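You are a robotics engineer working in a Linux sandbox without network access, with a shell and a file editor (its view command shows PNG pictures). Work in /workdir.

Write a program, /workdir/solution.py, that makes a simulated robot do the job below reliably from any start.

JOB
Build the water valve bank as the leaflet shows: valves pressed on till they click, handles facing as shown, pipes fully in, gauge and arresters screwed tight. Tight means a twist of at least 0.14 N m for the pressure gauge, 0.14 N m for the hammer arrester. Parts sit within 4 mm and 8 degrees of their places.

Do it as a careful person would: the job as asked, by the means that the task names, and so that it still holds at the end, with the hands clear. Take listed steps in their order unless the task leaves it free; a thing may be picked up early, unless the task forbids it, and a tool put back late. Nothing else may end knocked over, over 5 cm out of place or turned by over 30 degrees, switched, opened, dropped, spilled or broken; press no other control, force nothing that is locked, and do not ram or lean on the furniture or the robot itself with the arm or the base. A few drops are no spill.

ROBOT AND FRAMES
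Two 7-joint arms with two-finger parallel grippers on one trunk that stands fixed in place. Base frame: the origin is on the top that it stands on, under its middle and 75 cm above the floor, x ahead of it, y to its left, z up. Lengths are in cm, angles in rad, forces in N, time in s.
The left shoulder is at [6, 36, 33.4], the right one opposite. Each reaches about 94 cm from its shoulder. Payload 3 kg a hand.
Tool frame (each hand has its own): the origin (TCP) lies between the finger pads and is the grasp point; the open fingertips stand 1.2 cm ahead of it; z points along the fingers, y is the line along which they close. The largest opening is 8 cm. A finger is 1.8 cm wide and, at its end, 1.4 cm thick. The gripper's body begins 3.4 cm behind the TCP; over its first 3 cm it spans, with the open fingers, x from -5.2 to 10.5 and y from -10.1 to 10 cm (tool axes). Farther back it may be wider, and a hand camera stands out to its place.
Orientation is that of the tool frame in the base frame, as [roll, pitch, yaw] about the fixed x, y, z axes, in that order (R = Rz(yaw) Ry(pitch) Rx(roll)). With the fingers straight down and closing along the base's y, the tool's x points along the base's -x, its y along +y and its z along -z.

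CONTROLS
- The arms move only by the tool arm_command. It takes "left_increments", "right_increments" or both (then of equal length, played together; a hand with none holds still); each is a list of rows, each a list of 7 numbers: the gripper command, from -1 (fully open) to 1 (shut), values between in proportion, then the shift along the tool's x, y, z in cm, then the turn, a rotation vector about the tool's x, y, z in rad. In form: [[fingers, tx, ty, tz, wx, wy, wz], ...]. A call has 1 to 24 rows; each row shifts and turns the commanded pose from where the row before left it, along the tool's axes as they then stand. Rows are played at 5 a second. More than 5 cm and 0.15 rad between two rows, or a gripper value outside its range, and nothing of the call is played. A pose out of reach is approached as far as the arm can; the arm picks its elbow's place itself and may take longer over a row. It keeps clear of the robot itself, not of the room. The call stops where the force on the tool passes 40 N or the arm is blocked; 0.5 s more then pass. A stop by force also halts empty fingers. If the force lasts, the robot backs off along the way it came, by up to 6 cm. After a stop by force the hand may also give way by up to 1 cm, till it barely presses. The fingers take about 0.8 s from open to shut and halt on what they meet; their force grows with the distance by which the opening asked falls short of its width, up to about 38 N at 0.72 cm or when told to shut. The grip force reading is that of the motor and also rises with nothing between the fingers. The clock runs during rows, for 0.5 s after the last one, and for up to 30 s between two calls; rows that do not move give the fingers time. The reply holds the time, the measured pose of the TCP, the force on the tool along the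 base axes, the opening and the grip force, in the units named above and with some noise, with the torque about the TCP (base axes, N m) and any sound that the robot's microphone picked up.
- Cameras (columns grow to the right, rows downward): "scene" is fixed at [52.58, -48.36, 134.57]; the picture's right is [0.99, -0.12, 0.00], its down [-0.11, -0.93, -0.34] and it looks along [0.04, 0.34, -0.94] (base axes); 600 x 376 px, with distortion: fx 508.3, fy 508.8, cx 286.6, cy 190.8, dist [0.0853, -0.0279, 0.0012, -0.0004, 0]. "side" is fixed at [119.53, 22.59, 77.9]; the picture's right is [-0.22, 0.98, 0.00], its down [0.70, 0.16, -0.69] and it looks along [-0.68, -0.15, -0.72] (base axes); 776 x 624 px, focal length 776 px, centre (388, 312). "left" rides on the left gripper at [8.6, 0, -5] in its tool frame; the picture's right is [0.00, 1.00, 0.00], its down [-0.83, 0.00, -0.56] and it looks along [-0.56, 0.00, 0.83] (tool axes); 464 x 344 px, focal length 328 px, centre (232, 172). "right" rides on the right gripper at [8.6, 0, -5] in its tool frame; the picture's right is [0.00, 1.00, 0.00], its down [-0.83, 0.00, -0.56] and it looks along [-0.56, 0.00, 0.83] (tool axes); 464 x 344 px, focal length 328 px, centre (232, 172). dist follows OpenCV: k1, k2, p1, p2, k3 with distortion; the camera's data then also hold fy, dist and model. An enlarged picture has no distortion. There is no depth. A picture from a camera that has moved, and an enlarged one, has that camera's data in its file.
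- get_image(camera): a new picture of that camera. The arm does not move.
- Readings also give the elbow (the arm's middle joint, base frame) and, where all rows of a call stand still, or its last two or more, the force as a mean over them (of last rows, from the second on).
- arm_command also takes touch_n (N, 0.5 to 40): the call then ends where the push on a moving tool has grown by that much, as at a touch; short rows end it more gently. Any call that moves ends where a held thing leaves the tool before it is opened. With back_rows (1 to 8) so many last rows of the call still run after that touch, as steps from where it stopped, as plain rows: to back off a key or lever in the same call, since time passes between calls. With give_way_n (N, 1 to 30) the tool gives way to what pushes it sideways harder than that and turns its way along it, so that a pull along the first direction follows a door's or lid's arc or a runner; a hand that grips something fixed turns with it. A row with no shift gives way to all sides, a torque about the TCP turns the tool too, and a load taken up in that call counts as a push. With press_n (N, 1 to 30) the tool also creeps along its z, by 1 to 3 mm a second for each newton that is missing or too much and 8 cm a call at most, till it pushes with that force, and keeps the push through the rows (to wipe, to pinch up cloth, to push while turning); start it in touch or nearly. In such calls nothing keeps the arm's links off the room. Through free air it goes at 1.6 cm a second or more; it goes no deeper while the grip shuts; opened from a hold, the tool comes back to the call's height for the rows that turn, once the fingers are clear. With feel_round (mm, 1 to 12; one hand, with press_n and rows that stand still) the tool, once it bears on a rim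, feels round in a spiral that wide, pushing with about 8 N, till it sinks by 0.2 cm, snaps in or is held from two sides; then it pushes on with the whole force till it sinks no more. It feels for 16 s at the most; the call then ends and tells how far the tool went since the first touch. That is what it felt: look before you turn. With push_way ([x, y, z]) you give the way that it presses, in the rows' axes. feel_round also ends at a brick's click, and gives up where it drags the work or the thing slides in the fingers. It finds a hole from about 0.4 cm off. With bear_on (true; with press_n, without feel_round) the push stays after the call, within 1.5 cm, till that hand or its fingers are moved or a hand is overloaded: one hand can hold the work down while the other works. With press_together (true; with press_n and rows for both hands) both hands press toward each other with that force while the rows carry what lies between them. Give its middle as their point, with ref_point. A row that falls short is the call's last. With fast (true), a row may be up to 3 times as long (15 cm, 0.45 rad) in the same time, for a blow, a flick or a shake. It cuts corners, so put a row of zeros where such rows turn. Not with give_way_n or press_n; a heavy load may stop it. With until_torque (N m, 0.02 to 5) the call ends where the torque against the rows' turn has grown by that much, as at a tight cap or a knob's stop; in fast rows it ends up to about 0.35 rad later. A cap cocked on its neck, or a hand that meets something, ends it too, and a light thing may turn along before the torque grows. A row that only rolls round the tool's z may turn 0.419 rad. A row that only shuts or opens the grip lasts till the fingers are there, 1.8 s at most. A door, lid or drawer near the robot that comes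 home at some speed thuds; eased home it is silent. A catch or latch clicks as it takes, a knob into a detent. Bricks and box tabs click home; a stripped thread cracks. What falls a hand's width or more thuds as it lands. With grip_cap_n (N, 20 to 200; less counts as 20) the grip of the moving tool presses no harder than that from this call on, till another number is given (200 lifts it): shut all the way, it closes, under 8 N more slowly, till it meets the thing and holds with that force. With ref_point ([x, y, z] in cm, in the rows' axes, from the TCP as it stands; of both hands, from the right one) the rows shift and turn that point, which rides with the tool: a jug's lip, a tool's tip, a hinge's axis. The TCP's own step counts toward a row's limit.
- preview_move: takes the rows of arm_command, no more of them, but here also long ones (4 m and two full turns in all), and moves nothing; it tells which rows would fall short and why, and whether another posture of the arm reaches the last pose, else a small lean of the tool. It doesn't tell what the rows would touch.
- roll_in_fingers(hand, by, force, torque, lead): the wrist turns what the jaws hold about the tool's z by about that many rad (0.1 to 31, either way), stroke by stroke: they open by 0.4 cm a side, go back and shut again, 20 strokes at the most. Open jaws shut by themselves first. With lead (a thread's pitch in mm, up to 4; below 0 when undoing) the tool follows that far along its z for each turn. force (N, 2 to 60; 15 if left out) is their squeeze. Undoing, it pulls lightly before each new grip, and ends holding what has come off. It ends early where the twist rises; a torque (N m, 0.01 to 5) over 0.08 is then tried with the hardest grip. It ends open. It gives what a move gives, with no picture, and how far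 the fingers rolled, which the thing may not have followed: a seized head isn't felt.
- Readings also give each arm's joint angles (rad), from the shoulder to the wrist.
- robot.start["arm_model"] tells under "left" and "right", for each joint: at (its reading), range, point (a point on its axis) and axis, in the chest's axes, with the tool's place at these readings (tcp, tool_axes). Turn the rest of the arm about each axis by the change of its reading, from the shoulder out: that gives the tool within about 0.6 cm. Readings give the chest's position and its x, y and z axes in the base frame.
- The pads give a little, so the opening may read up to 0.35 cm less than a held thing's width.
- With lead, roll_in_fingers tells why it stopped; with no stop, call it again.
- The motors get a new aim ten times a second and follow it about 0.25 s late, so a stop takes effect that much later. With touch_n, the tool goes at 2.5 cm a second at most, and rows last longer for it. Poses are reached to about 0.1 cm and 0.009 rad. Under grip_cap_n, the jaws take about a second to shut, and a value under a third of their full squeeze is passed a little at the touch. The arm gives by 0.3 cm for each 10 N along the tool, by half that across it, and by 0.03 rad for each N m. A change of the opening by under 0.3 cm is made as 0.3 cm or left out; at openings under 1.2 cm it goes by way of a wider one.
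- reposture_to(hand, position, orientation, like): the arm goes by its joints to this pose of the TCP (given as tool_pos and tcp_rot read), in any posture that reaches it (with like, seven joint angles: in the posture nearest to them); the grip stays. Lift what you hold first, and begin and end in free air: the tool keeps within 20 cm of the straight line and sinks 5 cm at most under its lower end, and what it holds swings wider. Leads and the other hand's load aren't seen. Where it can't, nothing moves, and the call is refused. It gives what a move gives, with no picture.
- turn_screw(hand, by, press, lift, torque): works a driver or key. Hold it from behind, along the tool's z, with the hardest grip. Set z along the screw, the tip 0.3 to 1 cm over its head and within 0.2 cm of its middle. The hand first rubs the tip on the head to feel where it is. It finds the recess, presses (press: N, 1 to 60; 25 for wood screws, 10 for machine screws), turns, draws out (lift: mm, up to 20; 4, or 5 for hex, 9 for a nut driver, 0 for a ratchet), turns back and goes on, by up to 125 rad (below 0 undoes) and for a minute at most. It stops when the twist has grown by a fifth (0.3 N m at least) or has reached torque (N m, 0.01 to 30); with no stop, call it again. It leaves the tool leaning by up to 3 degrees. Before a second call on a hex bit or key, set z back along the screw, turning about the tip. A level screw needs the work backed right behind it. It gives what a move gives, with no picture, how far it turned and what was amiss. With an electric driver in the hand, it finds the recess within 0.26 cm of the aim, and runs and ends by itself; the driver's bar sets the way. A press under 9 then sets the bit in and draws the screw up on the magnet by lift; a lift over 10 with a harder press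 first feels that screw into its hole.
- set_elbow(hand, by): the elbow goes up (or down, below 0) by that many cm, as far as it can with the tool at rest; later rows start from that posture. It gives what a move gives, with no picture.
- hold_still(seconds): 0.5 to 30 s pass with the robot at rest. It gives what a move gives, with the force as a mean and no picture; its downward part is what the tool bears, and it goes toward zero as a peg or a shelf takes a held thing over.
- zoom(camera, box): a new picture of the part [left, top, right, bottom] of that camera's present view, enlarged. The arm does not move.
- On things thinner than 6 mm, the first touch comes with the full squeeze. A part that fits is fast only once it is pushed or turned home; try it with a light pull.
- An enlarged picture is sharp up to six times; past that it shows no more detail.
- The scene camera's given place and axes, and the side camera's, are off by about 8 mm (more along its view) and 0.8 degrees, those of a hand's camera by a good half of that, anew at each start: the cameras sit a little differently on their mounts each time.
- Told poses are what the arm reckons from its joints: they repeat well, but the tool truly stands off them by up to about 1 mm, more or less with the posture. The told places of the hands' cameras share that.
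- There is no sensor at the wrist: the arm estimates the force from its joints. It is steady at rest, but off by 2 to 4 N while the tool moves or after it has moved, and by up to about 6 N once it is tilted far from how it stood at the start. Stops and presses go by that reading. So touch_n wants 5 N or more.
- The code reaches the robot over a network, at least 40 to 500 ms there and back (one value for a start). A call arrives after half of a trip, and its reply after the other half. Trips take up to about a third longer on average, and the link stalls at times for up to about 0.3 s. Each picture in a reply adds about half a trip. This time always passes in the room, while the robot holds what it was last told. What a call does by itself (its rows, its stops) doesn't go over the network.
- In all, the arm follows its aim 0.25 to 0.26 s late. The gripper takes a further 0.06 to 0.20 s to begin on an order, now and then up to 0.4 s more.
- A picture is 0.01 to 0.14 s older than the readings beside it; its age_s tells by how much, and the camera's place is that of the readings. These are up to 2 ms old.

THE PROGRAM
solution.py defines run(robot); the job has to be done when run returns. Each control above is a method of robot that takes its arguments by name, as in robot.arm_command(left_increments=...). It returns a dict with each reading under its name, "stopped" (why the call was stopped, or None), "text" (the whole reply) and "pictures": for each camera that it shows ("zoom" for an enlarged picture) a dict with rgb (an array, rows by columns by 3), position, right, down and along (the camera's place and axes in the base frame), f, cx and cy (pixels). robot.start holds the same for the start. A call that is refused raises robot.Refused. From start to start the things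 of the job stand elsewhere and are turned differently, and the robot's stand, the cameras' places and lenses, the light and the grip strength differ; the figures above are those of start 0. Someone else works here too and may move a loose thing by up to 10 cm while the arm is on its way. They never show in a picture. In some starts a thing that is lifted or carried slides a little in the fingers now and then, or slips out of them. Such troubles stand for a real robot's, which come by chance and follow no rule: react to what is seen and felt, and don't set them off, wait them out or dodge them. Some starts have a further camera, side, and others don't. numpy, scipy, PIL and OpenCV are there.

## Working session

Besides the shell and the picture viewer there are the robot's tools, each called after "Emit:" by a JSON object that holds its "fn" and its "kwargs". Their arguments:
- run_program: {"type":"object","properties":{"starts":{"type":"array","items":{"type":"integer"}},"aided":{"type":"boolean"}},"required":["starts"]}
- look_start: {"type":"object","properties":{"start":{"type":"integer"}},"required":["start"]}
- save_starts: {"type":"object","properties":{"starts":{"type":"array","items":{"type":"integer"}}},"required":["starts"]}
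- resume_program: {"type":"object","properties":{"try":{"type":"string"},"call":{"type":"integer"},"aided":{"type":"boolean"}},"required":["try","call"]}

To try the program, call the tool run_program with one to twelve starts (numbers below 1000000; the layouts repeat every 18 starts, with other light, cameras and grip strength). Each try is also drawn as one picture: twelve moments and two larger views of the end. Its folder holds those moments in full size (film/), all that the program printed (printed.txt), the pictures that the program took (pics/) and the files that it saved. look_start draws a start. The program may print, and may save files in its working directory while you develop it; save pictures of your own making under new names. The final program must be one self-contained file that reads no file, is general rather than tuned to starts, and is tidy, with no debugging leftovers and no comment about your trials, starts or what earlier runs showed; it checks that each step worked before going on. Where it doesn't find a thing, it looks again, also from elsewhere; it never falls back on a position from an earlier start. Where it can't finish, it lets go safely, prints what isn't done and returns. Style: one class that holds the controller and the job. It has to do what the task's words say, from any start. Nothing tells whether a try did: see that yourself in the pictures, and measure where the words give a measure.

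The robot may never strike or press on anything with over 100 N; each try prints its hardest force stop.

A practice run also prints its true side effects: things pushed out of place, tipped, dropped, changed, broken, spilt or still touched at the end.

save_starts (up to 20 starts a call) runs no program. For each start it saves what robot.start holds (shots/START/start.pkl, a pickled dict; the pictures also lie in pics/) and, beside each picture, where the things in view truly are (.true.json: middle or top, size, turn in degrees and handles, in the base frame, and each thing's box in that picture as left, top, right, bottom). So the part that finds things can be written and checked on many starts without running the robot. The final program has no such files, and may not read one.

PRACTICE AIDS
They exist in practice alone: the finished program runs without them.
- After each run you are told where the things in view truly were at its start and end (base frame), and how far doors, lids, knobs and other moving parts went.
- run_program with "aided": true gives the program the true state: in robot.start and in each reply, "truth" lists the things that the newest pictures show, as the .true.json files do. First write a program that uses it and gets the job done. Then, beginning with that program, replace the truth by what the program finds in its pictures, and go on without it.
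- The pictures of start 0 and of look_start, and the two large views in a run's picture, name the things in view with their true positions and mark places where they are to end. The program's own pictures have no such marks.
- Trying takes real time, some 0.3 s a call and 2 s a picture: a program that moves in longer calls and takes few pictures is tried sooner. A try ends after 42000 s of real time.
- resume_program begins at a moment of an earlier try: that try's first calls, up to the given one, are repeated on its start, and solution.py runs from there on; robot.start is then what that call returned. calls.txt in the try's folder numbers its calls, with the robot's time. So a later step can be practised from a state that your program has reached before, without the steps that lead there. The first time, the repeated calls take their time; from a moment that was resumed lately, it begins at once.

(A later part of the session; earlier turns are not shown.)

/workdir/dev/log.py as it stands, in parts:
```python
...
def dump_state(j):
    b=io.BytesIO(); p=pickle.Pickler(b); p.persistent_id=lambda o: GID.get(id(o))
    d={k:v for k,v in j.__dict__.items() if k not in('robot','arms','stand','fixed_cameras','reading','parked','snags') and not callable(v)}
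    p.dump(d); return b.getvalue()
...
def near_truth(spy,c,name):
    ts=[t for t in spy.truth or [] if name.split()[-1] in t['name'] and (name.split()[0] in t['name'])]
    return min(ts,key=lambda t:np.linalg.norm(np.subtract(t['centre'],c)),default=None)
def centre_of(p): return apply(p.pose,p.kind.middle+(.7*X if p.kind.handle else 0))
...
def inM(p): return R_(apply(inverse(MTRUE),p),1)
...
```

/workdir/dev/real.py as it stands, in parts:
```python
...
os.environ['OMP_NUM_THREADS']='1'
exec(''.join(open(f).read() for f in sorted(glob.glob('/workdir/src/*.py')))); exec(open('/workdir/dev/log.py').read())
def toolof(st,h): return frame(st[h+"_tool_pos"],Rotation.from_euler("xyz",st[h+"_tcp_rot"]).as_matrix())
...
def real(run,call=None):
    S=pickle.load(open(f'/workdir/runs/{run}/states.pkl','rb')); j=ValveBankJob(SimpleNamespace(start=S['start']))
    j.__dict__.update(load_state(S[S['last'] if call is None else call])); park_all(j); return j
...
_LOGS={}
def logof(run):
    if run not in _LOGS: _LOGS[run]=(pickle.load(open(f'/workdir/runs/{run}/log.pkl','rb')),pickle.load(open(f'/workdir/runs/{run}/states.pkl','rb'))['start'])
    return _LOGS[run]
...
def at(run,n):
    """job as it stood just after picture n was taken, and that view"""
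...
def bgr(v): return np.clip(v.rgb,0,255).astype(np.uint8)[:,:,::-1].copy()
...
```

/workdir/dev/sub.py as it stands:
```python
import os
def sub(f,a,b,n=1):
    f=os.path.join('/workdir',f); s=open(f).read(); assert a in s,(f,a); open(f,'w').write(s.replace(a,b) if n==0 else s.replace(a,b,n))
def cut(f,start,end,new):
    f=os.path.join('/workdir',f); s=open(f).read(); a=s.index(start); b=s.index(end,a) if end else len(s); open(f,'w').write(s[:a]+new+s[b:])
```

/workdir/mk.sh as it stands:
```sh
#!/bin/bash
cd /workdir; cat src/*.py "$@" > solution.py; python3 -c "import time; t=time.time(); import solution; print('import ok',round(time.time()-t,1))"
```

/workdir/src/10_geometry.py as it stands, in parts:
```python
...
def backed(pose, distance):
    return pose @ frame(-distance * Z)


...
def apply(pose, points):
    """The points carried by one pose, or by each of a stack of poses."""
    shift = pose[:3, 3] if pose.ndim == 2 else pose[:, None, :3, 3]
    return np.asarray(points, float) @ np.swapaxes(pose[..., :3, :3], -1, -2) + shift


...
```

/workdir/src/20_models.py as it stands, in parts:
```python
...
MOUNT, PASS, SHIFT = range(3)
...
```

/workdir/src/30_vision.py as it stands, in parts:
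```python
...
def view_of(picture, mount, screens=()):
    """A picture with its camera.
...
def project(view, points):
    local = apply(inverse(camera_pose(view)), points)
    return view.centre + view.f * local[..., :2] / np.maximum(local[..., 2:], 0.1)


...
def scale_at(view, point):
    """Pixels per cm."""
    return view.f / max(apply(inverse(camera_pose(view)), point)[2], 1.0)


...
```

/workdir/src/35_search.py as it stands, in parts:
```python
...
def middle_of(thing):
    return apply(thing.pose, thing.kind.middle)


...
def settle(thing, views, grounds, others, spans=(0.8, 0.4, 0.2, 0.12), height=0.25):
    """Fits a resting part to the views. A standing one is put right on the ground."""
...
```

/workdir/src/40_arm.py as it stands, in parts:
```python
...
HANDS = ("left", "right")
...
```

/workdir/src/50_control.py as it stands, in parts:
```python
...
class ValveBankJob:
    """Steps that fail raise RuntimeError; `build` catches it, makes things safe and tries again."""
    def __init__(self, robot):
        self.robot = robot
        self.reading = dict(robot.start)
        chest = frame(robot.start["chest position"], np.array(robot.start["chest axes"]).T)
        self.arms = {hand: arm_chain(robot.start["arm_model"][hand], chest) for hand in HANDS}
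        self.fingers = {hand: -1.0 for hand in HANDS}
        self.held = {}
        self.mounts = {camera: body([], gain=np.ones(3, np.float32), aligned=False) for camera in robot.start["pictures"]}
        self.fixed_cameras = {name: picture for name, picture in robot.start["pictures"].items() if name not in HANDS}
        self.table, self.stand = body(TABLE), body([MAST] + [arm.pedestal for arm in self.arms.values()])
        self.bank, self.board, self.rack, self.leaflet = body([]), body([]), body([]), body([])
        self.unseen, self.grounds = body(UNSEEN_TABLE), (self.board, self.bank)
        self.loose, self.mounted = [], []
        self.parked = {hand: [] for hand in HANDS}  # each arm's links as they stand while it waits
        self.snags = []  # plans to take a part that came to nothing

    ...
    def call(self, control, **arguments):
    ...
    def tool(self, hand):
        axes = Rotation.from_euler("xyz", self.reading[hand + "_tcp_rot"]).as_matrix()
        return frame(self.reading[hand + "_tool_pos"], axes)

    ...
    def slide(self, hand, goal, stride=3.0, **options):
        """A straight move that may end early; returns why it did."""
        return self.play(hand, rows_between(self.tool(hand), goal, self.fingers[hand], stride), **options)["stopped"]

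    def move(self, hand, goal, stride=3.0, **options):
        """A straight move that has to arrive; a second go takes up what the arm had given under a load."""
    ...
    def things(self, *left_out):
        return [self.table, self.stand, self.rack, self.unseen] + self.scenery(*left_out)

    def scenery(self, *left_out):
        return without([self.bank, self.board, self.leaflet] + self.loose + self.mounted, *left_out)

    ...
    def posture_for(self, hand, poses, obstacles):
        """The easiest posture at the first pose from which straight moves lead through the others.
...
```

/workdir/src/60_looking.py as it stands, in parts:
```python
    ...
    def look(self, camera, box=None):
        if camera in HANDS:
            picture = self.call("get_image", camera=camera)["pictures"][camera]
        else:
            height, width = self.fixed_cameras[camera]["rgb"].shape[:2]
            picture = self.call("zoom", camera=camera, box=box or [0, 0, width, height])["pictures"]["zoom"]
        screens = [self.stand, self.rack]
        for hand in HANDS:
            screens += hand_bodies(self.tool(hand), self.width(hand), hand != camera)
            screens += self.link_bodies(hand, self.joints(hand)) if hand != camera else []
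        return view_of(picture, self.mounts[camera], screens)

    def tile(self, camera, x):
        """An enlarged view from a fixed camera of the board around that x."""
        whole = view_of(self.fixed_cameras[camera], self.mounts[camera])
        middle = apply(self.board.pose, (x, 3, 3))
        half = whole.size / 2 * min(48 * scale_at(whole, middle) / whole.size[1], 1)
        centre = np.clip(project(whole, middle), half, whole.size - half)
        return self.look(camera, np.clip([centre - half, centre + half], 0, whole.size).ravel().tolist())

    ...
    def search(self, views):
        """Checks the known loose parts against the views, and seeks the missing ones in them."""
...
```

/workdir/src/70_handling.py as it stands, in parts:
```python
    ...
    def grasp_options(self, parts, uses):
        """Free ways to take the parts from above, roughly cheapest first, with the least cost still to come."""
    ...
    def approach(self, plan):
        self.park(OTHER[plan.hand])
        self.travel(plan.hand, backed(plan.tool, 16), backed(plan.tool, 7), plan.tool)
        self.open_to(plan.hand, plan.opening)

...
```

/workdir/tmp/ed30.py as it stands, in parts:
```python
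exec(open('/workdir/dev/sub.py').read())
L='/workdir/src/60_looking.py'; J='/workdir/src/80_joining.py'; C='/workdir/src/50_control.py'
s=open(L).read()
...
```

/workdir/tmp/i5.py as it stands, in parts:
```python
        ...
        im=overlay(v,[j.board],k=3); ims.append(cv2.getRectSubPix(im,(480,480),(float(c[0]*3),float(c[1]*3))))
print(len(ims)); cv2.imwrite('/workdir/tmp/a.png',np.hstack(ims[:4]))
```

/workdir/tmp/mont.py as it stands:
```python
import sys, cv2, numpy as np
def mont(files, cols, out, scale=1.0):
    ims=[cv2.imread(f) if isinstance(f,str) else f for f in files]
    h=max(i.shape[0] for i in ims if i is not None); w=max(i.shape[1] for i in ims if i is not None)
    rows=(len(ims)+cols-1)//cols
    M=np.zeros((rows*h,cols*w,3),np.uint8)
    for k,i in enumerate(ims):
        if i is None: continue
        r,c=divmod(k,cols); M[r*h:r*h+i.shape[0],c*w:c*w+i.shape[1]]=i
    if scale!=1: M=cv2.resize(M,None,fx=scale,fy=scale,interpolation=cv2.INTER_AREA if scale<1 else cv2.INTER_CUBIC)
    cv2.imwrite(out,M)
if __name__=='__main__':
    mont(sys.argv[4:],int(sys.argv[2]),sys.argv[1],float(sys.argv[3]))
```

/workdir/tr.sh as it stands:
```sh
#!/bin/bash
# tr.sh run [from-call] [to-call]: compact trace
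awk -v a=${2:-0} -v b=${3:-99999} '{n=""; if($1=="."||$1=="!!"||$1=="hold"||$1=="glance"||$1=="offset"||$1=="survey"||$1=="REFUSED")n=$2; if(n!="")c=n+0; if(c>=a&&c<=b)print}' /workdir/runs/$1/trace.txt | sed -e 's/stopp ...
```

```bash
cd /workdir && W=220 ./tr.sh 028_start231 305 372 | grep -v "glance" | head -60; cat > tmp/j1.py <<'EOF'
exec(open('/workdir/dev/real.py').read())
run=sys.argv[1]; a,b=int(sys.argv[2]),int(sys.argv[3]); L,_=logof(run)
for e in L:
    if a<=e['n']<=b:
        print(e['n'],e['cam'],e['tag'][-28:],e['st']['time'],[(t['name'][:6],inM(t['centre']),t['yaw'],t['tilt']) for t in e['truth'] or [] if 'valve' in t['name'] and t['centre'][2]>8],[inM(e['st'][h+'_tool_pos']) for h in HANDS])
EOF
python3 tmp/j1.py 028_start231 345 380
```

```text
  hold 308 aim m[0.88] w2.66 tcp[-0.04,-0.08,5.4] ax[-0.019,-0.005,-1.0] err[0.01,0.13,0.01] y40.0 t2/2
   aim m[0.95] part-seat [0.36,0.04,12.73] bank [0.24,-0.01] -0.1 spin [0.001,0.034,0.043]
  hold 311 aim m[0.91] w2.66 tcp[-0.02,-0.1,5.41] ax[-0.015,-0.003,-1.0] err[0.06,0.07,0.05] y42.0 t1/0
   aim m[0.92] part-seat [-0.04,-0.0,5.15] bank [0.26,-0.04] -0.1 spin [-0.003,-0.002,0.009]
  hold 313 aim m[0.88] w2.66 tcp[-0.02,-0.12,5.4] ax[-0.014,-0.002,-1.0] err[0.09,0.1,0.08] y43.0 t1/0
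   aim m[0.91] part-seat [-0.04,0.05,3.34] bank [0.26,-0.08] -0.2 spin [-0.004,-0.002,-0.002]
    . 315 t841 set_on arm_ r {touch_n: 6} p[42.42,3.05,12.47] F[1.3,-0.6,-4.9] Tz0.26 w2.66  ["TOUCH row 11
    . 316 t844 set_on arm_ r {press_n: 24} p[42.45,3.06,11.9] F[-5.8,-7.8,23.0] Tz0.15 w2.66  [heard: snap]
  hold 317 aim m[0.87,0.89,0.92,0.23,0.14] w2.66 tcp[0.01,-0.1,5.38] ax[-0.014,-0.005,-1.0] err[0.01,0.12,0.03] y43.0 t0/0
   aim m[0.88] part-seat [0.02,0.03,-0.03] bank [0.23,-0.07] -0.2 spin [0.007,0.001,0.002]
    . 318 t847 press_home arm_ r {press_n: 30} p[42.46,3.07,11.9] F[-7.6,-10.2,28.6] Tz0.28 w2.66  []
    . 319 t849 press_home arm_ r {press_n: 5} p[42.46,3.07,11.9] F[0.1,-1.9,3.0] Tz0.28 w2.66  []
  hold 320 aim m[0.81,0.9,0.9,0.23,0.14] w2.66 tcp[0.01,-0.09,5.39] ax[-0.016,-0.005,-1.0] err[0.02,0.13,0.02] y43.0 t0/0
   aim m[0.88] part-seat [0.02,0.04,-0.05] bank [0.24,-0.09] -0.2 spin [0.006,0.003,-0.005]
  offset 323 red valve at port 2 m[0.93] 0.91 z0.02 spin-2.1 err[0.02,0.06,0.0] y43.0 t0/0
== red valve at port 3 call 324 t855.0 cpu 161
  plan (left,red valve,[-26.0,18.7,2.1],use,1,w,4.15,np.float64(5.75),lean,0.3,cost,4.21) 4.8s
  hold 338 pick m[0.87] w4.13 tcp[0.59,-0.49,1.72] ax[-0.86,-0.011,0.51] err[0.25,-0.24,0.15] y68.0 t78/103
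  meeting ([-16.8,0.8,20.5],0.12,0.0) 4.2s
  hold 340 hand_over m[0.62,0.6,0.63,0.08,0.11] w4.13 tcp[0.8,-0.51,1.74] ax[-0.845,-0.04,0.533] err[-0.09,0.25,-0.15] y89.0 t117/65
  hold 344 hand_over m[0.77,0.79,0.73,0.15,0.16] w4.13 tcp[0.84,-0.45,1.78] ax[-0.858,-0.053,0.511] err[-0.1,0.29,-0.05] y89.0 t117/63
  hold 351 hand_over m[0.9] w2.69 tcp[-0.05,0.08,5.31] ax[-0.029,0.017,-0.999] err[-0.03,0.02,0.16] y87.0 t116/64
  hold 355 aim m[0.99] w2.69 tcp[-0.06,-0.12,5.16] ax[-0.03,0.007,-1.0] err[0.03,-0.01,0.16] y-133.0 t180/1
   aim m[0.93] part-seat [0.21,0.09,12.89] bank [0.23,-0.01] -0.1 spin [0.002,-0.012,-0.009]
  hold 358 aim m[0.94] w2.69 tcp[-0.08,-0.09,5.19] ax[-0.024,0.005,-1.0] err[0.11,-0.01,0.07] y-134.0 t179/0
   aim m[0.94] part-seat [-0.0,-0.08,5.06] bank [0.25,-0.05] -0.1 spin [0.0,-0.001,0.008]
  hold 360 aim m[0.95] w2.69 tcp[-0.09,-0.11,5.18] ax[-0.021,0.007,-1.0] err[0.04,0.06,0.1] y-133.0 t180/0
   aim m[0.92] part-seat [0.03,-0.02,3.36] bank [0.26,-0.04] -0.1 spin [-0.003,0.0,-0.004]
    . 362 t930 set_on arm_ r {touch_n: 6} p[46.29,6.91,12.91] F[1.2,-2.8,-2.6] Tz0.27 w2.69  ["TOUCH row 8
    . 363 t932 set_on arm_ r {press_n: 24} p[46.38,7.0,11.81] F[-5.6,-9.7,22.3] Tz0.35 w2.69  []
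  hold 364 aim m[0.92] w2.69 tcp[-0.08,-0.07,5.13] ax[-0.03,0.001,-1.0] err[0.08,-0.01,0.18] y-133.0 t179/0
   aim m[0.9] part-seat [0.07,0.01,0.09] bank [0.23,-0.05] -0.1 spin [0.004,-0.002,-0.006]
    . 365 t935 press_home arm_ r {press_n: 30} p[46.38,7.01,11.81] F[-4.7,-7.0,25.5] Tz0.32 w2.69  []
    . 366 t937 press_home arm_ r {press_n: 5} p[46.37,7.01,11.81] F[0.9,-0.7,4.2] Tz0.33 w2.69  []
  hold 367 aim m[0.91] w2.69 tcp[-0.11,-0.07,5.16] ax[-0.031,0.002,-1.0] err[0.1,-0.01,0.15] y-132.0 t179/0
   aim m[0.68,0.67] part-seat [0.08,-0.0,0.12] bank [0.23,-0.05] -0.2 spin [0.001,-0.001,-0.013]
  offset 371 red valve at port 3 m[0.77,0.78] 0.92 z0.04 spin3.0 err[0.04,0.11,0.0] y-132.0 t180/0
Traceback (most recent call last):
  File "solution.py",line 1993,in run
    j.work()
    ~~~~~~^^
  File "solution.py",line 1965,in g
    try: r=f(*a,**k)
           ~^^^^^^^^
  File "solution.py",line 1893,in work
    self.build()
    ~~~~~~~~~~^^
  File "solution.py",line 1877,in build
    self.inspect()
    ~~~~~~~~~~~~^^
  File "solution.py",line 1965,in g
    try: r=f(*a,**k)
           ~^^^^^^^^
  File "solution.py",line 1492,in inspect
    height,spin = self.check_seat(clear,thing)
                   ~~~~~~~~~~~~~~~^^^^^^^^^^^^^^
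  File "solution.py",line 1981,in g
    if name==check_seat and spy.stack[-1]==inspect: spy.seen=getattr(spy,seen,[])+[f"{a[1].kind.name[0]}{a[1].kind.name.split()[-1][0]}{LASTFIT[0]:.2f}/{r[0]:.1f}/{math.degrees(r[1]):.0f}"]
                                                                 ~~~~~~~~~~~~~~~~~~~~~~^~~~~~~~~~~~~~~~~~~~~~~~~~~~~~~~~~~~~~~~~~~~~~~~~~~~~~~~~~~~~~~~~~~~~~~~~~~~~~~~~~~~~~~~~~~~~~~~~~~~~~~~~~~~
TypeError: unsupported operand type(s) for +: function and list
345 right mount/fetch/hand_over 901.9 [('red va', [-7.8, 3.9, 9.5], 43.0, 0), ('red va', [-13.3, 3.9, 9.5], -133.0, 180), ('red va', [-17.2, -0.7, 20.7], 89.0, 117)] [[-16.8, 0.8, 20.5], [-18.1, -8.2, 23.9]]
351 right t/fetch/hand_over/check_hold 910.7 [('red va', [-7.8, 3.9, 9.5], 43.0, 0), ('red va', [-13.3, 3.9, 9.5], -133.0, 180), ('red va', [-17.1, -0.6, 20.7], 87.0, 116)] [[-10.7, 9.4, 26.2], [-16.8, -2.9, 21.6]]
355 right mount/set_on/aim/check_hold 918.9 [('red va', [-7.8, 3.9, 9.5], 43.0, 0), ('red va', [-13.3, 3.9, 9.5], -133.0, 180), ('red va', [-2.0, 3.9, 22.2], -133.0, 180)] [[32.1, 53.7, 40.0], [-2.1, 4.6, 24.5]]
358 right mount/set_on/aim/check_hold 924.1 [('red va', [-7.8, 3.9, 9.5], 43.0, 0), ('red va', [-13.3, 3.9, 9.5], -133.0, 180), ('red va', [-2.4, 3.9, 14.5], -134.0, 179)] [[32.1, 53.7, 40.0], [-2.4, 4.6, 16.8]]
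360 right mount/set_on/aim/check_hold 926.0 [('red va', [-7.8, 3.9, 9.5], 43.0, 0), ('red va', [-13.3, 3.9, 9.5], -133.0, 180), ('red va', [-2.3, 3.9, 12.8], -133.0, 180)] [[32.1, 53.7, 40.0], [-2.4, 4.7, 15.1]]
364 right mount/set_on/aim/check_hold 932.0 [('red va', [-7.8, 3.9, 9.5], 43.0, 0), ('red va', [-13.3, 3.9, 9.5], -133.0, 180), ('red va', [-2.2, 3.9, 9.5], -133.0, 179)] [[32.1, 53.7, 40.0], [-2.3, 4.7, 11.8]]
367 right re/press_home/aim/check_hold 937.1 [('red va', [-8.1, 4.0, 9.7], 25.0, 2), ('red va', [-13.3, 3.9, 9.5], -133.0, 180), ('red va', [-2.2, 3.9, 9.5], -132.0, 179)] [[32.1, 53.7, 40.0], [-2.3, 4.7, 11.8]]
371 right mount/secure 941.8 [('red va', [-8.1, 4.0, 9.7], 25.0, 2), ('red va', [-13.3, 3.9, 9.5], -133.0, 180), ('red va', [-2.3, 3.9, 9.5], -132.0, 180)] [[32.1, 53.7, 40.0], [-2.3, 4.6, 17.8]]
374 right inspect/peer 946.1 [('red va', [-8.1, 4.0, 9.7], 25.0, 2), ('red va', [-13.3, 3.9, 9.5], -133.0, 180), ('red va', [-2.3, 3.9, 9.5], -132.0, 180)] [[32.1, 53.7, 40.0], [-11.6, -6.8, 30.3]]
376 right inspect/peer 949.4 [('red va', [-8.1, 4.0, 9.7], 25.0, 2), ('red va', [-13.3, 3.9, 9.5], -133.0, 180), ('red va', [-2.3, 3.9, 9.5], -132.0, 180)] [[32.1, 53.7, 40.0], [-2.0, -11.2, 30.3]]
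378 right inspect/peer 951.6 [('red va', [-8.1, 4.0, 9.7], 25.0, 2), ('red va', [-13.3, 3.9, 9.5], -133.0, 180), ('red va', [-2.3, 3.9, 9.5], -132.0, 180)] [[32.1, 53.7, 40.0], [8.1, -6.5, 30.3]]
```

```bash
cd /workdir && W=170 ./tr.sh 027_start199 900 918 | grep -E "^ +\. "; echo; W=170 ./tr.sh 024_start199 625 660 | grep -E "^ +\. |==";  echo; W=170 ./tr.sh 024_start199 756 784 | grep -E "^ +\. |=="; python3 tmp/j1.py 024_start199 636 650 | cut -c1-420; grep -E "^ +\. 36[0-6]" runs/028_start231/trace.txt | cut -c1-330
```

```text
    . 910 t1990 press_home arm_ r {press_n: 30} p[48.97,-3.61,11.91] F[-7.7,-6.8,29.9] Tz-0.01 w2.58  []
    . 911 t1992 press_home arm_ r {press_n: 5} p[48.95,-3.62,11.91] F[0.5,0.2,4.9] Tz0.01 w2.58  []

    . 645 t1509 set_on arm_ r {press_n: 24} p[38.59,-0.86,17.55] F[-4.2,-1.4,23.6] Tz0.11 w1.38  []
    . 647 t1513 press_home arm_ r {press_n: 30} p[38.64,-0.84,17.54] F[-4.1,-2.2,29.7] Tz0.12 w1.38  []
    . 648 t1516 press_home arm_ r {press_n: 5} p[38.52,-0.89,17.55] F[1.6,1.6,5.3] Tz0.04 w1.38  []

    . 777 t1738 set_on arm_ l {press_n: 24} p[49.03,-3.73,17.8] F[-1.4,0.5,24.8] Tz0.05 w1.43  []
    . 779 t1741 press_home arm_ l {press_n: 30} p[49.1,-3.77,17.78] F[-2.6,1.4,29.2] Tz0.01 w1.43  []
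    . 780 t1744 press_home arm_ l {press_n: 5} p[48.95,-3.63,17.8] F[2.1,-1.1,6.3] Tz0.01 w1.4  []
== blue pipe at port 3 call 784 t1747.8 cpu 434
637 right mount/set_on/aim/check_hold 1496.4 [('blue v', [3.1, -5.3, 9.5], 44.0, 0), ('blue v', [-13.4, -5.4, 9.5], -134.0, 180), ('blue v', [-2.5, -5.3, 9.5], -135.0, 180), ('blue v', [-8.0, -5.3, 9.5], 44.0, 0), ('red va', [-8.0, 3.9, 9.5], 42.0, 0), ('red va', [-13.5, 3.9, 9.5], 45.0, 0), ('red va', [-2.5, 3.9, 9.5], 45.0, 0)] [[32.1, 53.8, 40.0], [-13.7, 4.7, 26.8]]
640 right mount/set_on/aim/check_hold 1500.2 [('blue v', [3.1, -5.3, 9.5], 44.0, 0), ('blue v', [-13.4, -5.4, 9.5], -134.0, 180), ('blue v', [-2.5, -5.3, 9.5], -135.0, 180), ('blue v', [-8.0, -5.3, 9.5], 44.0, 0), ('red va', [-8.0, 3.9, 9.5], 42.0, 0), ('red va', [-13.5, 3.9, 9.5], 45.0, 0), ('red va', [-2.5, 3.9, 9.5], 45.0, 0)] [[32.1, 53.8, 40.0], [-13.5, 4.6, 23.2]]
642 right mount/set_on/aim/check_hold 1502.3 [('blue v', [3.1, -5.3, 9.5], 44.0, 0), ('blue v', [-13.4, -5.4, 9.5], -134.0, 180), ('blue v', [-2.5, -5.3, 9.5], -135.0, 180), ('blue v', [-8.0, -5.3, 9.5], 44.0, 0), ('red va', [-8.0, 3.9, 9.5], 42.0, 0), ('red va', [-13.5, 3.9, 9.5], 45.0, 0), ('red va', [-2.5, 3.9, 9.5], 45.0, 0)] [[32.1, 53.8, 40.0], [-13.5, 4.7, 21.3]]
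646 right mount/set_on/aim/check_hold 1509.3 [('blue v', [3.1, -5.3, 9.5], 44.0, 0), ('blue v', [-13.5, -5.3, 9.5], -134.0, 180), ('blue v', [-2.5, -5.3, 9.5], -135.0, 180), ('blue v', [-8.2, -5.3, 9.7], 28.0, 2), ('red va', [-8.0, 3.9, 9.5], 42.0, 0), ('red va', [-13.3, 3.9, 9.5], 46.0, 2), ('red va', [-2.5, 3.9, 9.5], 45.0, 0)] [[32.1, 53.8, 40.0], [-13.3, 4.6, 17.6]]
    . 362 t930 set_on arm_ r {'touch_n': 6} p[46.29, 6.91, 12.91] F[1.2, -2.8, -2.6] Tz0.27 w2.69  ["stopped in row 8 (right hand): the force on the tool changed by as much as was asked; the commanded pose now lies on the row's line, as far along as t"]
    . 363 t932 set_on arm_ r {'press_n': 24} p[46.38, 7.0, 11.81] F[-5.6, -9.7, 22.3] Tz0.35 w2.69  []
    . 365 t935 press_home arm_ r {'press_n': 30} p[46.38, 7.01, 11.81] F[-4.7, -7.0, 25.5] Tz0.32 w2.69  []
    . 366 t937 press_home arm_ r {'press_n': 5} p[46.37, 7.01, 11.81] F[0.9, -0.7, 4.2] Tz0.33 w2.69  []
```

```bash
cd /workdir && cat > tmp/k1.py <<'EOF'
import glob,re,sys
tot={}
for f in sorted(glob.glob('/workdir/runs/02[1-9]_*/trace.txt')):
    s=open(f).read(); out=[]
    for blk in s.split('\n== ')[1:]:
        name=blk.split(' call')[0]
        if 'valve' not in name or 'offset' not in blk: continue
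        heard=re.findall(r"heard: ([^']*)",blk); off=[l for l in blk.split('\n') if 'offset' in l][-1]
        m=re.search(r' t(\d+)/',off); flip=m and int(m.group(1))>90
        touch=re.findall(r"set_on arm_ \w \{'touch_n': 6\} p\[[^,]*, [^,]*, ([\d.]+)\]",blk)
        out.append(('F' if flip else 'u')+('+' if any('snap' in h for h in heard) else '-')+(touch[-1] if touch else ''))
        k=(flip,any('snap' in h for h in heard)); tot[k]=tot.get(k,0)+1
    if out: print(f.split('/')[-2],' '.join(out))
print(tot)
EOF
python3 tmp/k1.py; grep -ho "heard: [^']*" runs/02*/trace.txt | sort | uniq -c
```

```text
021_start0 u+12.52 u+12.98 u+12.86 F- u+13.17 F- u+12.32
021_start100 u+12.48 F- F- F- u+12.99 F- u+12.54
021_start186 u+12.95 u+12.87 F- u+12.9 F- u+13.02
021_start189 F- u+13.01 F- F- F- u+12.91 F-
024_start199 u+13.18 u+13.41 u+13.01 F- u+13.04 F- u+13.02
024_start201 F- u+13.18 F- u+13.24 u+13.21 F- F-
024_start205 u+12.57 F- u+13.18 u+12.89 u+12.97 F- u+12.91
024_start208 u+13.04 F- F- u+13.07 F- u+13.08 F-
024_start211 u+13.05 F- u-13.18 F-12.53 F- F- u+12.44
027_start199 u-
028_start216 u+13.09 F- F-
028_start218 u+13.13 u+12.86 u+13.04
028_start220 u+12.95 u+12.47 F-
028_start222 u+13.07 u+13.27 F-
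028_start224 u+12.44 F- F-
028_start225 F- u+12.84 u+12.89
028_start227 u+13.49 u+12.86 u+12.93
028_start228 u+12.97 u+13.25 u+13.61
028_start230 u+12.93 F- F-
028_start231 F- u+12.47 F-12.91
028_start232 u+12.9 F- u+12.86
028_start233 F- F- F-
{(False, True): 53, (True, False): 44, (False, False): 2}
     53 heard: snap
      3 heard: thud
```

```bash
cd /workdir && cat > tmp/v1.py <<'EOF'
exec(open('/workdir/dev/real.py').read())
rows={0:[],1:[]}
for run in ['024_start201','024_start208','028_start227','028_start233','024_start205']:
    L,_=logof(run); k={0:0,1:0}
    for e in L:
        if e['tag'].endswith('mount/secure') and 'valve' in e['mounted'][-1]:
            j,v=at(run,e['n']); t=j.mounted[-1]; tr=near_truth(SimpleNamespace(truth=e['truth']),centre_of(t),t.kind.name); f=int(tr['tilt']>90)
            if k[f]<1+(run=='028_start233' or run=='028_start227'):
                k[f]+=1; c=project(v,apply(t.pose,(0,0,4))); im=cv2.resize(bgr(v),None,fx=3,fy=3,interpolation=cv2.INTER_CUBIC)
                im=cv2.getRectSubPix(im,(390,480),(float(c[0]*3),float(c[1]*3))); cv2.putText(im,('upright','FLIPPED')[f],(5,25),0,.8,(0,255,0),2); rows[f].append(im)
    _LOGS.clear()
n=min(len(rows[0]),len(rows[1]),5); cv2.imwrite('/workdir/tmp/a.png',np.vstack([np.hstack(rows[f][:n]) for f in (0,1)]))
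EOF
python3 tmp/v1.py
```

```text
(no output)
```

View /workdir/tmp/a.png

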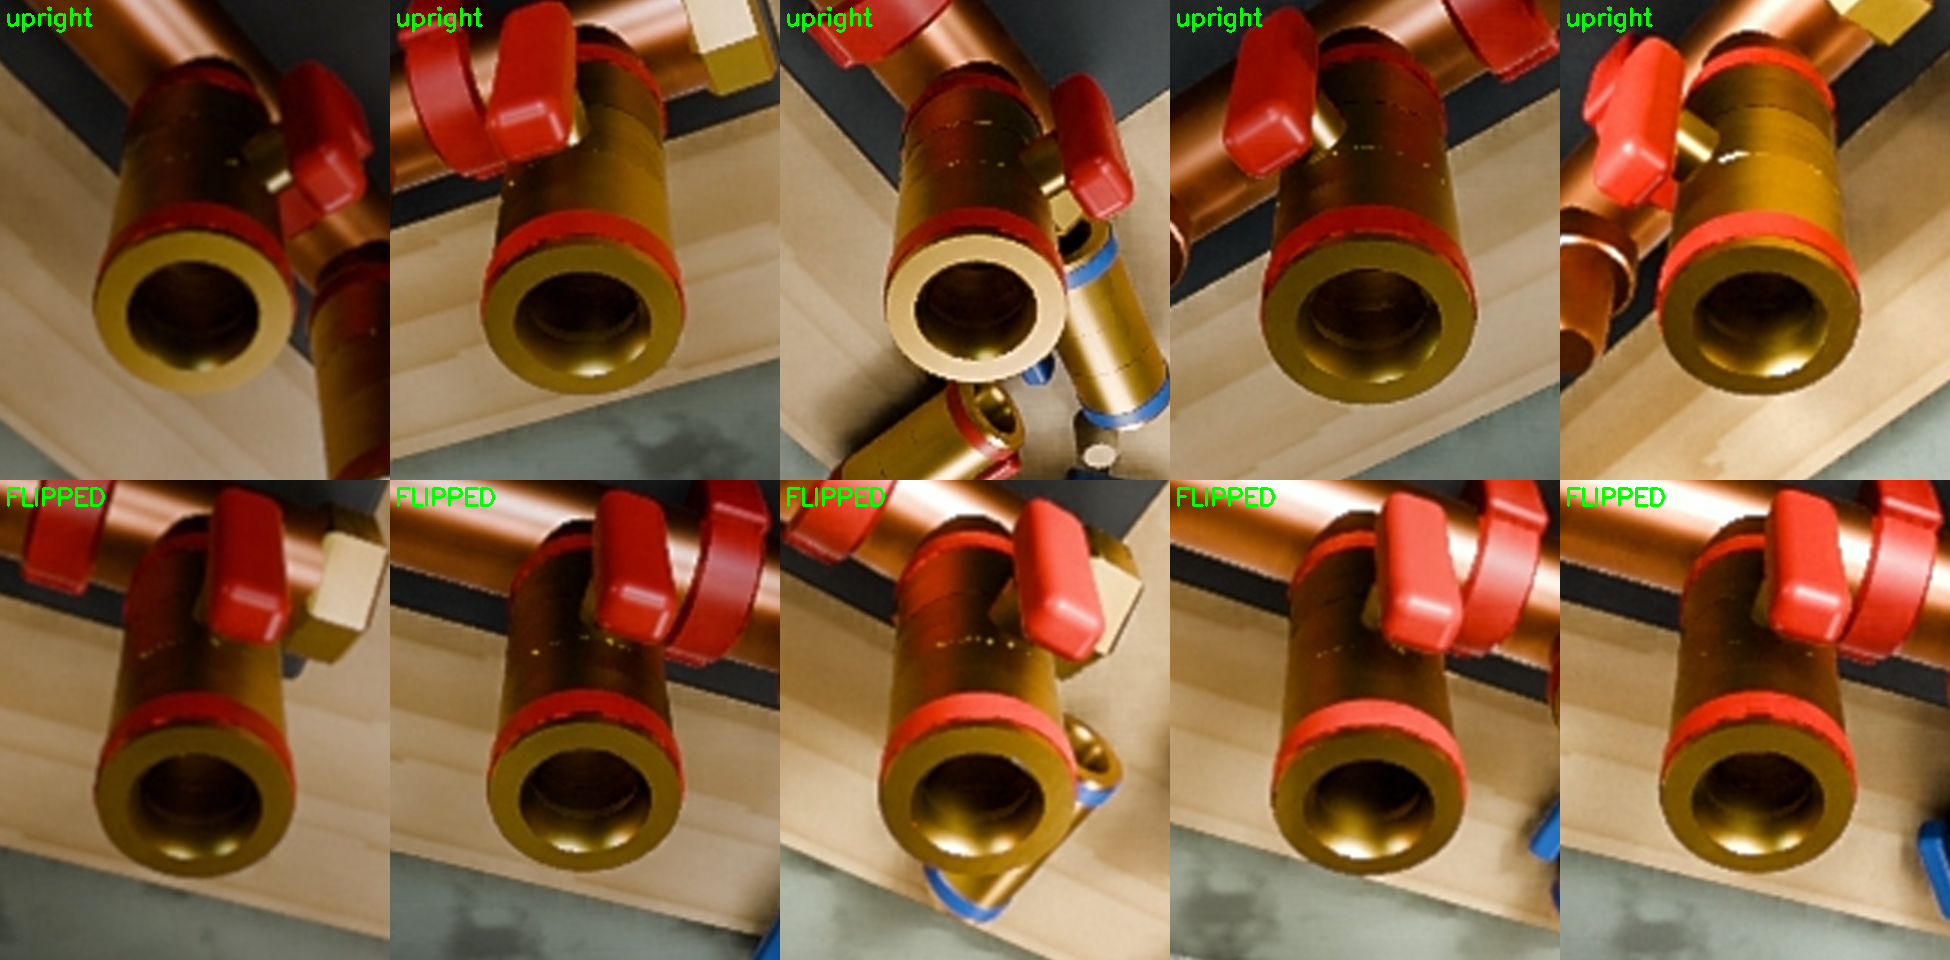

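```bash
cd /workdir && awk '/^== red valve at port 3/,/^== blue valve at port 2/' runs/024_start211/trace.txt | grep -E "^==|^ +\. |offset" | cut -c1-190 | head -24
python3 - <<'EOF'
exec(open('/workdir/dev/sub.py').read())
sub('src/60_looking.py','''        if camera in HANDS:
            picture = self.call("get_image", camera=camera)["pictures"][camera]
        else:
            height, width = self.fixed_cameras[camera]["rgb"].shape[:2]
''','''        if camera in HANDS and box is None:
            picture = self.call("get_image", camera=camera)["pictures"][camera]
        else:
            height, width = self.first_pictures[camera]["rgb"].shape[:2]
''')
sub('src/50_control.py','''        self.fixed_cameras = {name: picture for name, picture in robot.start["pictures"].items() if name not in HANDS}
''','''        self.first_pictures = robot.start["pictures"]
        self.fixed_cameras = [camera for camera in self.first_pictures if camera not in HANDS]
''')
sub('src/60_looking.py','view_of(self.fixed_cameras[camera], self.mounts[camera])','view_of(self.first_pictures[camera], self.mounts[camera])')
sub('dev/log.py',"'stand','fixed_cameras',","'stand','fixed_cameras','first_pictures',")
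EOF
cat > tmp/probe_z.py <<'EOF'

def build(self):
    for thing in [t for t in self.loose if t.kind.handle]:
        try:
            if not any(thing is t for t in self.loose): continue
            plan=next((p for c,p in self.grasp_options([thing],(MOUNT,PASS,SHIFT))),None)
            if plan is None: continue
            for plan.hand in (HANDS if inM(plan.tool[:3,3])[1]>-3 else HANDS[::-1]):
                if self.posture_for(plan.hand,[backed(plan.tool,16),backed(plan.tool,7)],self.things()): break
            else: continue
            self.approach(plan)
            for d in (16,7):
                if d<16: self.move(plan.hand,backed(plan.tool,d),touch_n=10)
                view=self.look(plan.hand); thing.match=settle(thing,[view],self.grounds,self.scenery(thing))
                c=project(view,middle_of(thing)); half=view.size/2*min(7.5*scale_at(view,middle_of(thing))/view.size[1],1)
                c=np.clip(c,half,view.size-half); self.target=thing.pose; self.target_kind=thing.kind.name
                self.look(plan.hand,np.clip([c-half,c+half],0,view.size).ravel().tolist())
            self.slide(plan.hand,backed(plan.tool,16))
        except RuntimeError as e: print('probe',e)
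ValveBankJob.build=build
EOF
./mk.sh dev/log.py tmp/probe_z.py
```

```text
== red valve at port 3 call 245 t658.1 cpu 106
    . 263 t701 put_down arm_ l {'touch_n': 6} p[57.93, 31.95, 3.27] F[-1.1, 0.0, 1.3] Tz0.12 w4.13  ["stopped in row 10 (left hand): the force on the tool changed by as much as was asked; th
    . 302 t763 set_on arm_ r {'touch_n': 6} p[46.16, 6.89, 13.18] F[-1.2, -2.0, 3.0] Tz0.16 w2.69  ["stopped in row 8 (right hand): the force on the tool changed by as much as was asked; the
    . 303 t765 set_on arm_ r {'press_n': 24} p[46.18, 6.95, 12.12] F[-3.8, -5.3, 17.6] Tz0.22 w2.69  []
    . 305 t767 press_home arm_ r {'press_n': 30} p[46.2, 6.97, 11.97] F[-6.9, -9.3, 29.3] Tz0.19 w2.69  []
    . 306 t770 press_home arm_ r {'press_n': 30} p[46.2, 6.97, 11.97] F[-6.8, -9.4, 29.5] Tz0.19 w2.69  []
    . 307 t772 press_home arm_ r {'press_n': 5} p[46.19, 6.97, 11.97] F[1.8, 0.6, 3.9] Tz0.19 w2.69  []
  offset 311 red valve at port 3 True m[0.93] 0.94 z0.0 spin-0.4 err[-0.09, -0.03, 0.0] y45.0 t0/0
== blue valve at port 1 call 312 t776.2 cpu 126
    . 350 t839 set_on arm_ r {'touch_n': 6} p[45.01, -7.54, 12.53] F[-0.7, -2.7, 2.0] Tz0.18 w2.54  ["stopped in row 11 (right hand): the force on the tool changed by as much as was asked; t
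    . 351 t841 set_on arm_ r {'press_n': 24} p[45.03, -7.54, 12.53] F[-8.4, -10.4, 22.5] Tz0.17 w2.54  []
    . 353 t843 press_home arm_ r {'press_n': 30} p[45.04, -7.53, 12.53] F[-9.7, -11.7, 27.4] Tz0.18 w2.54  []
    . 354 t846 press_home arm_ r {'press_n': 5} p[45.03, -7.53, 12.53] F[-2.7, -6.1, 5.1] Tz0.12 w2.54  []
  offset 358 blue valve at port 1 True m[0.9] 0.96 z0.0 spin2.3 err[-0.04, -0.06, 0.0] y-133.0 t180/0
== blue valve at port 2 call 359 t850.4 cpu 134
import ok 1.2
```

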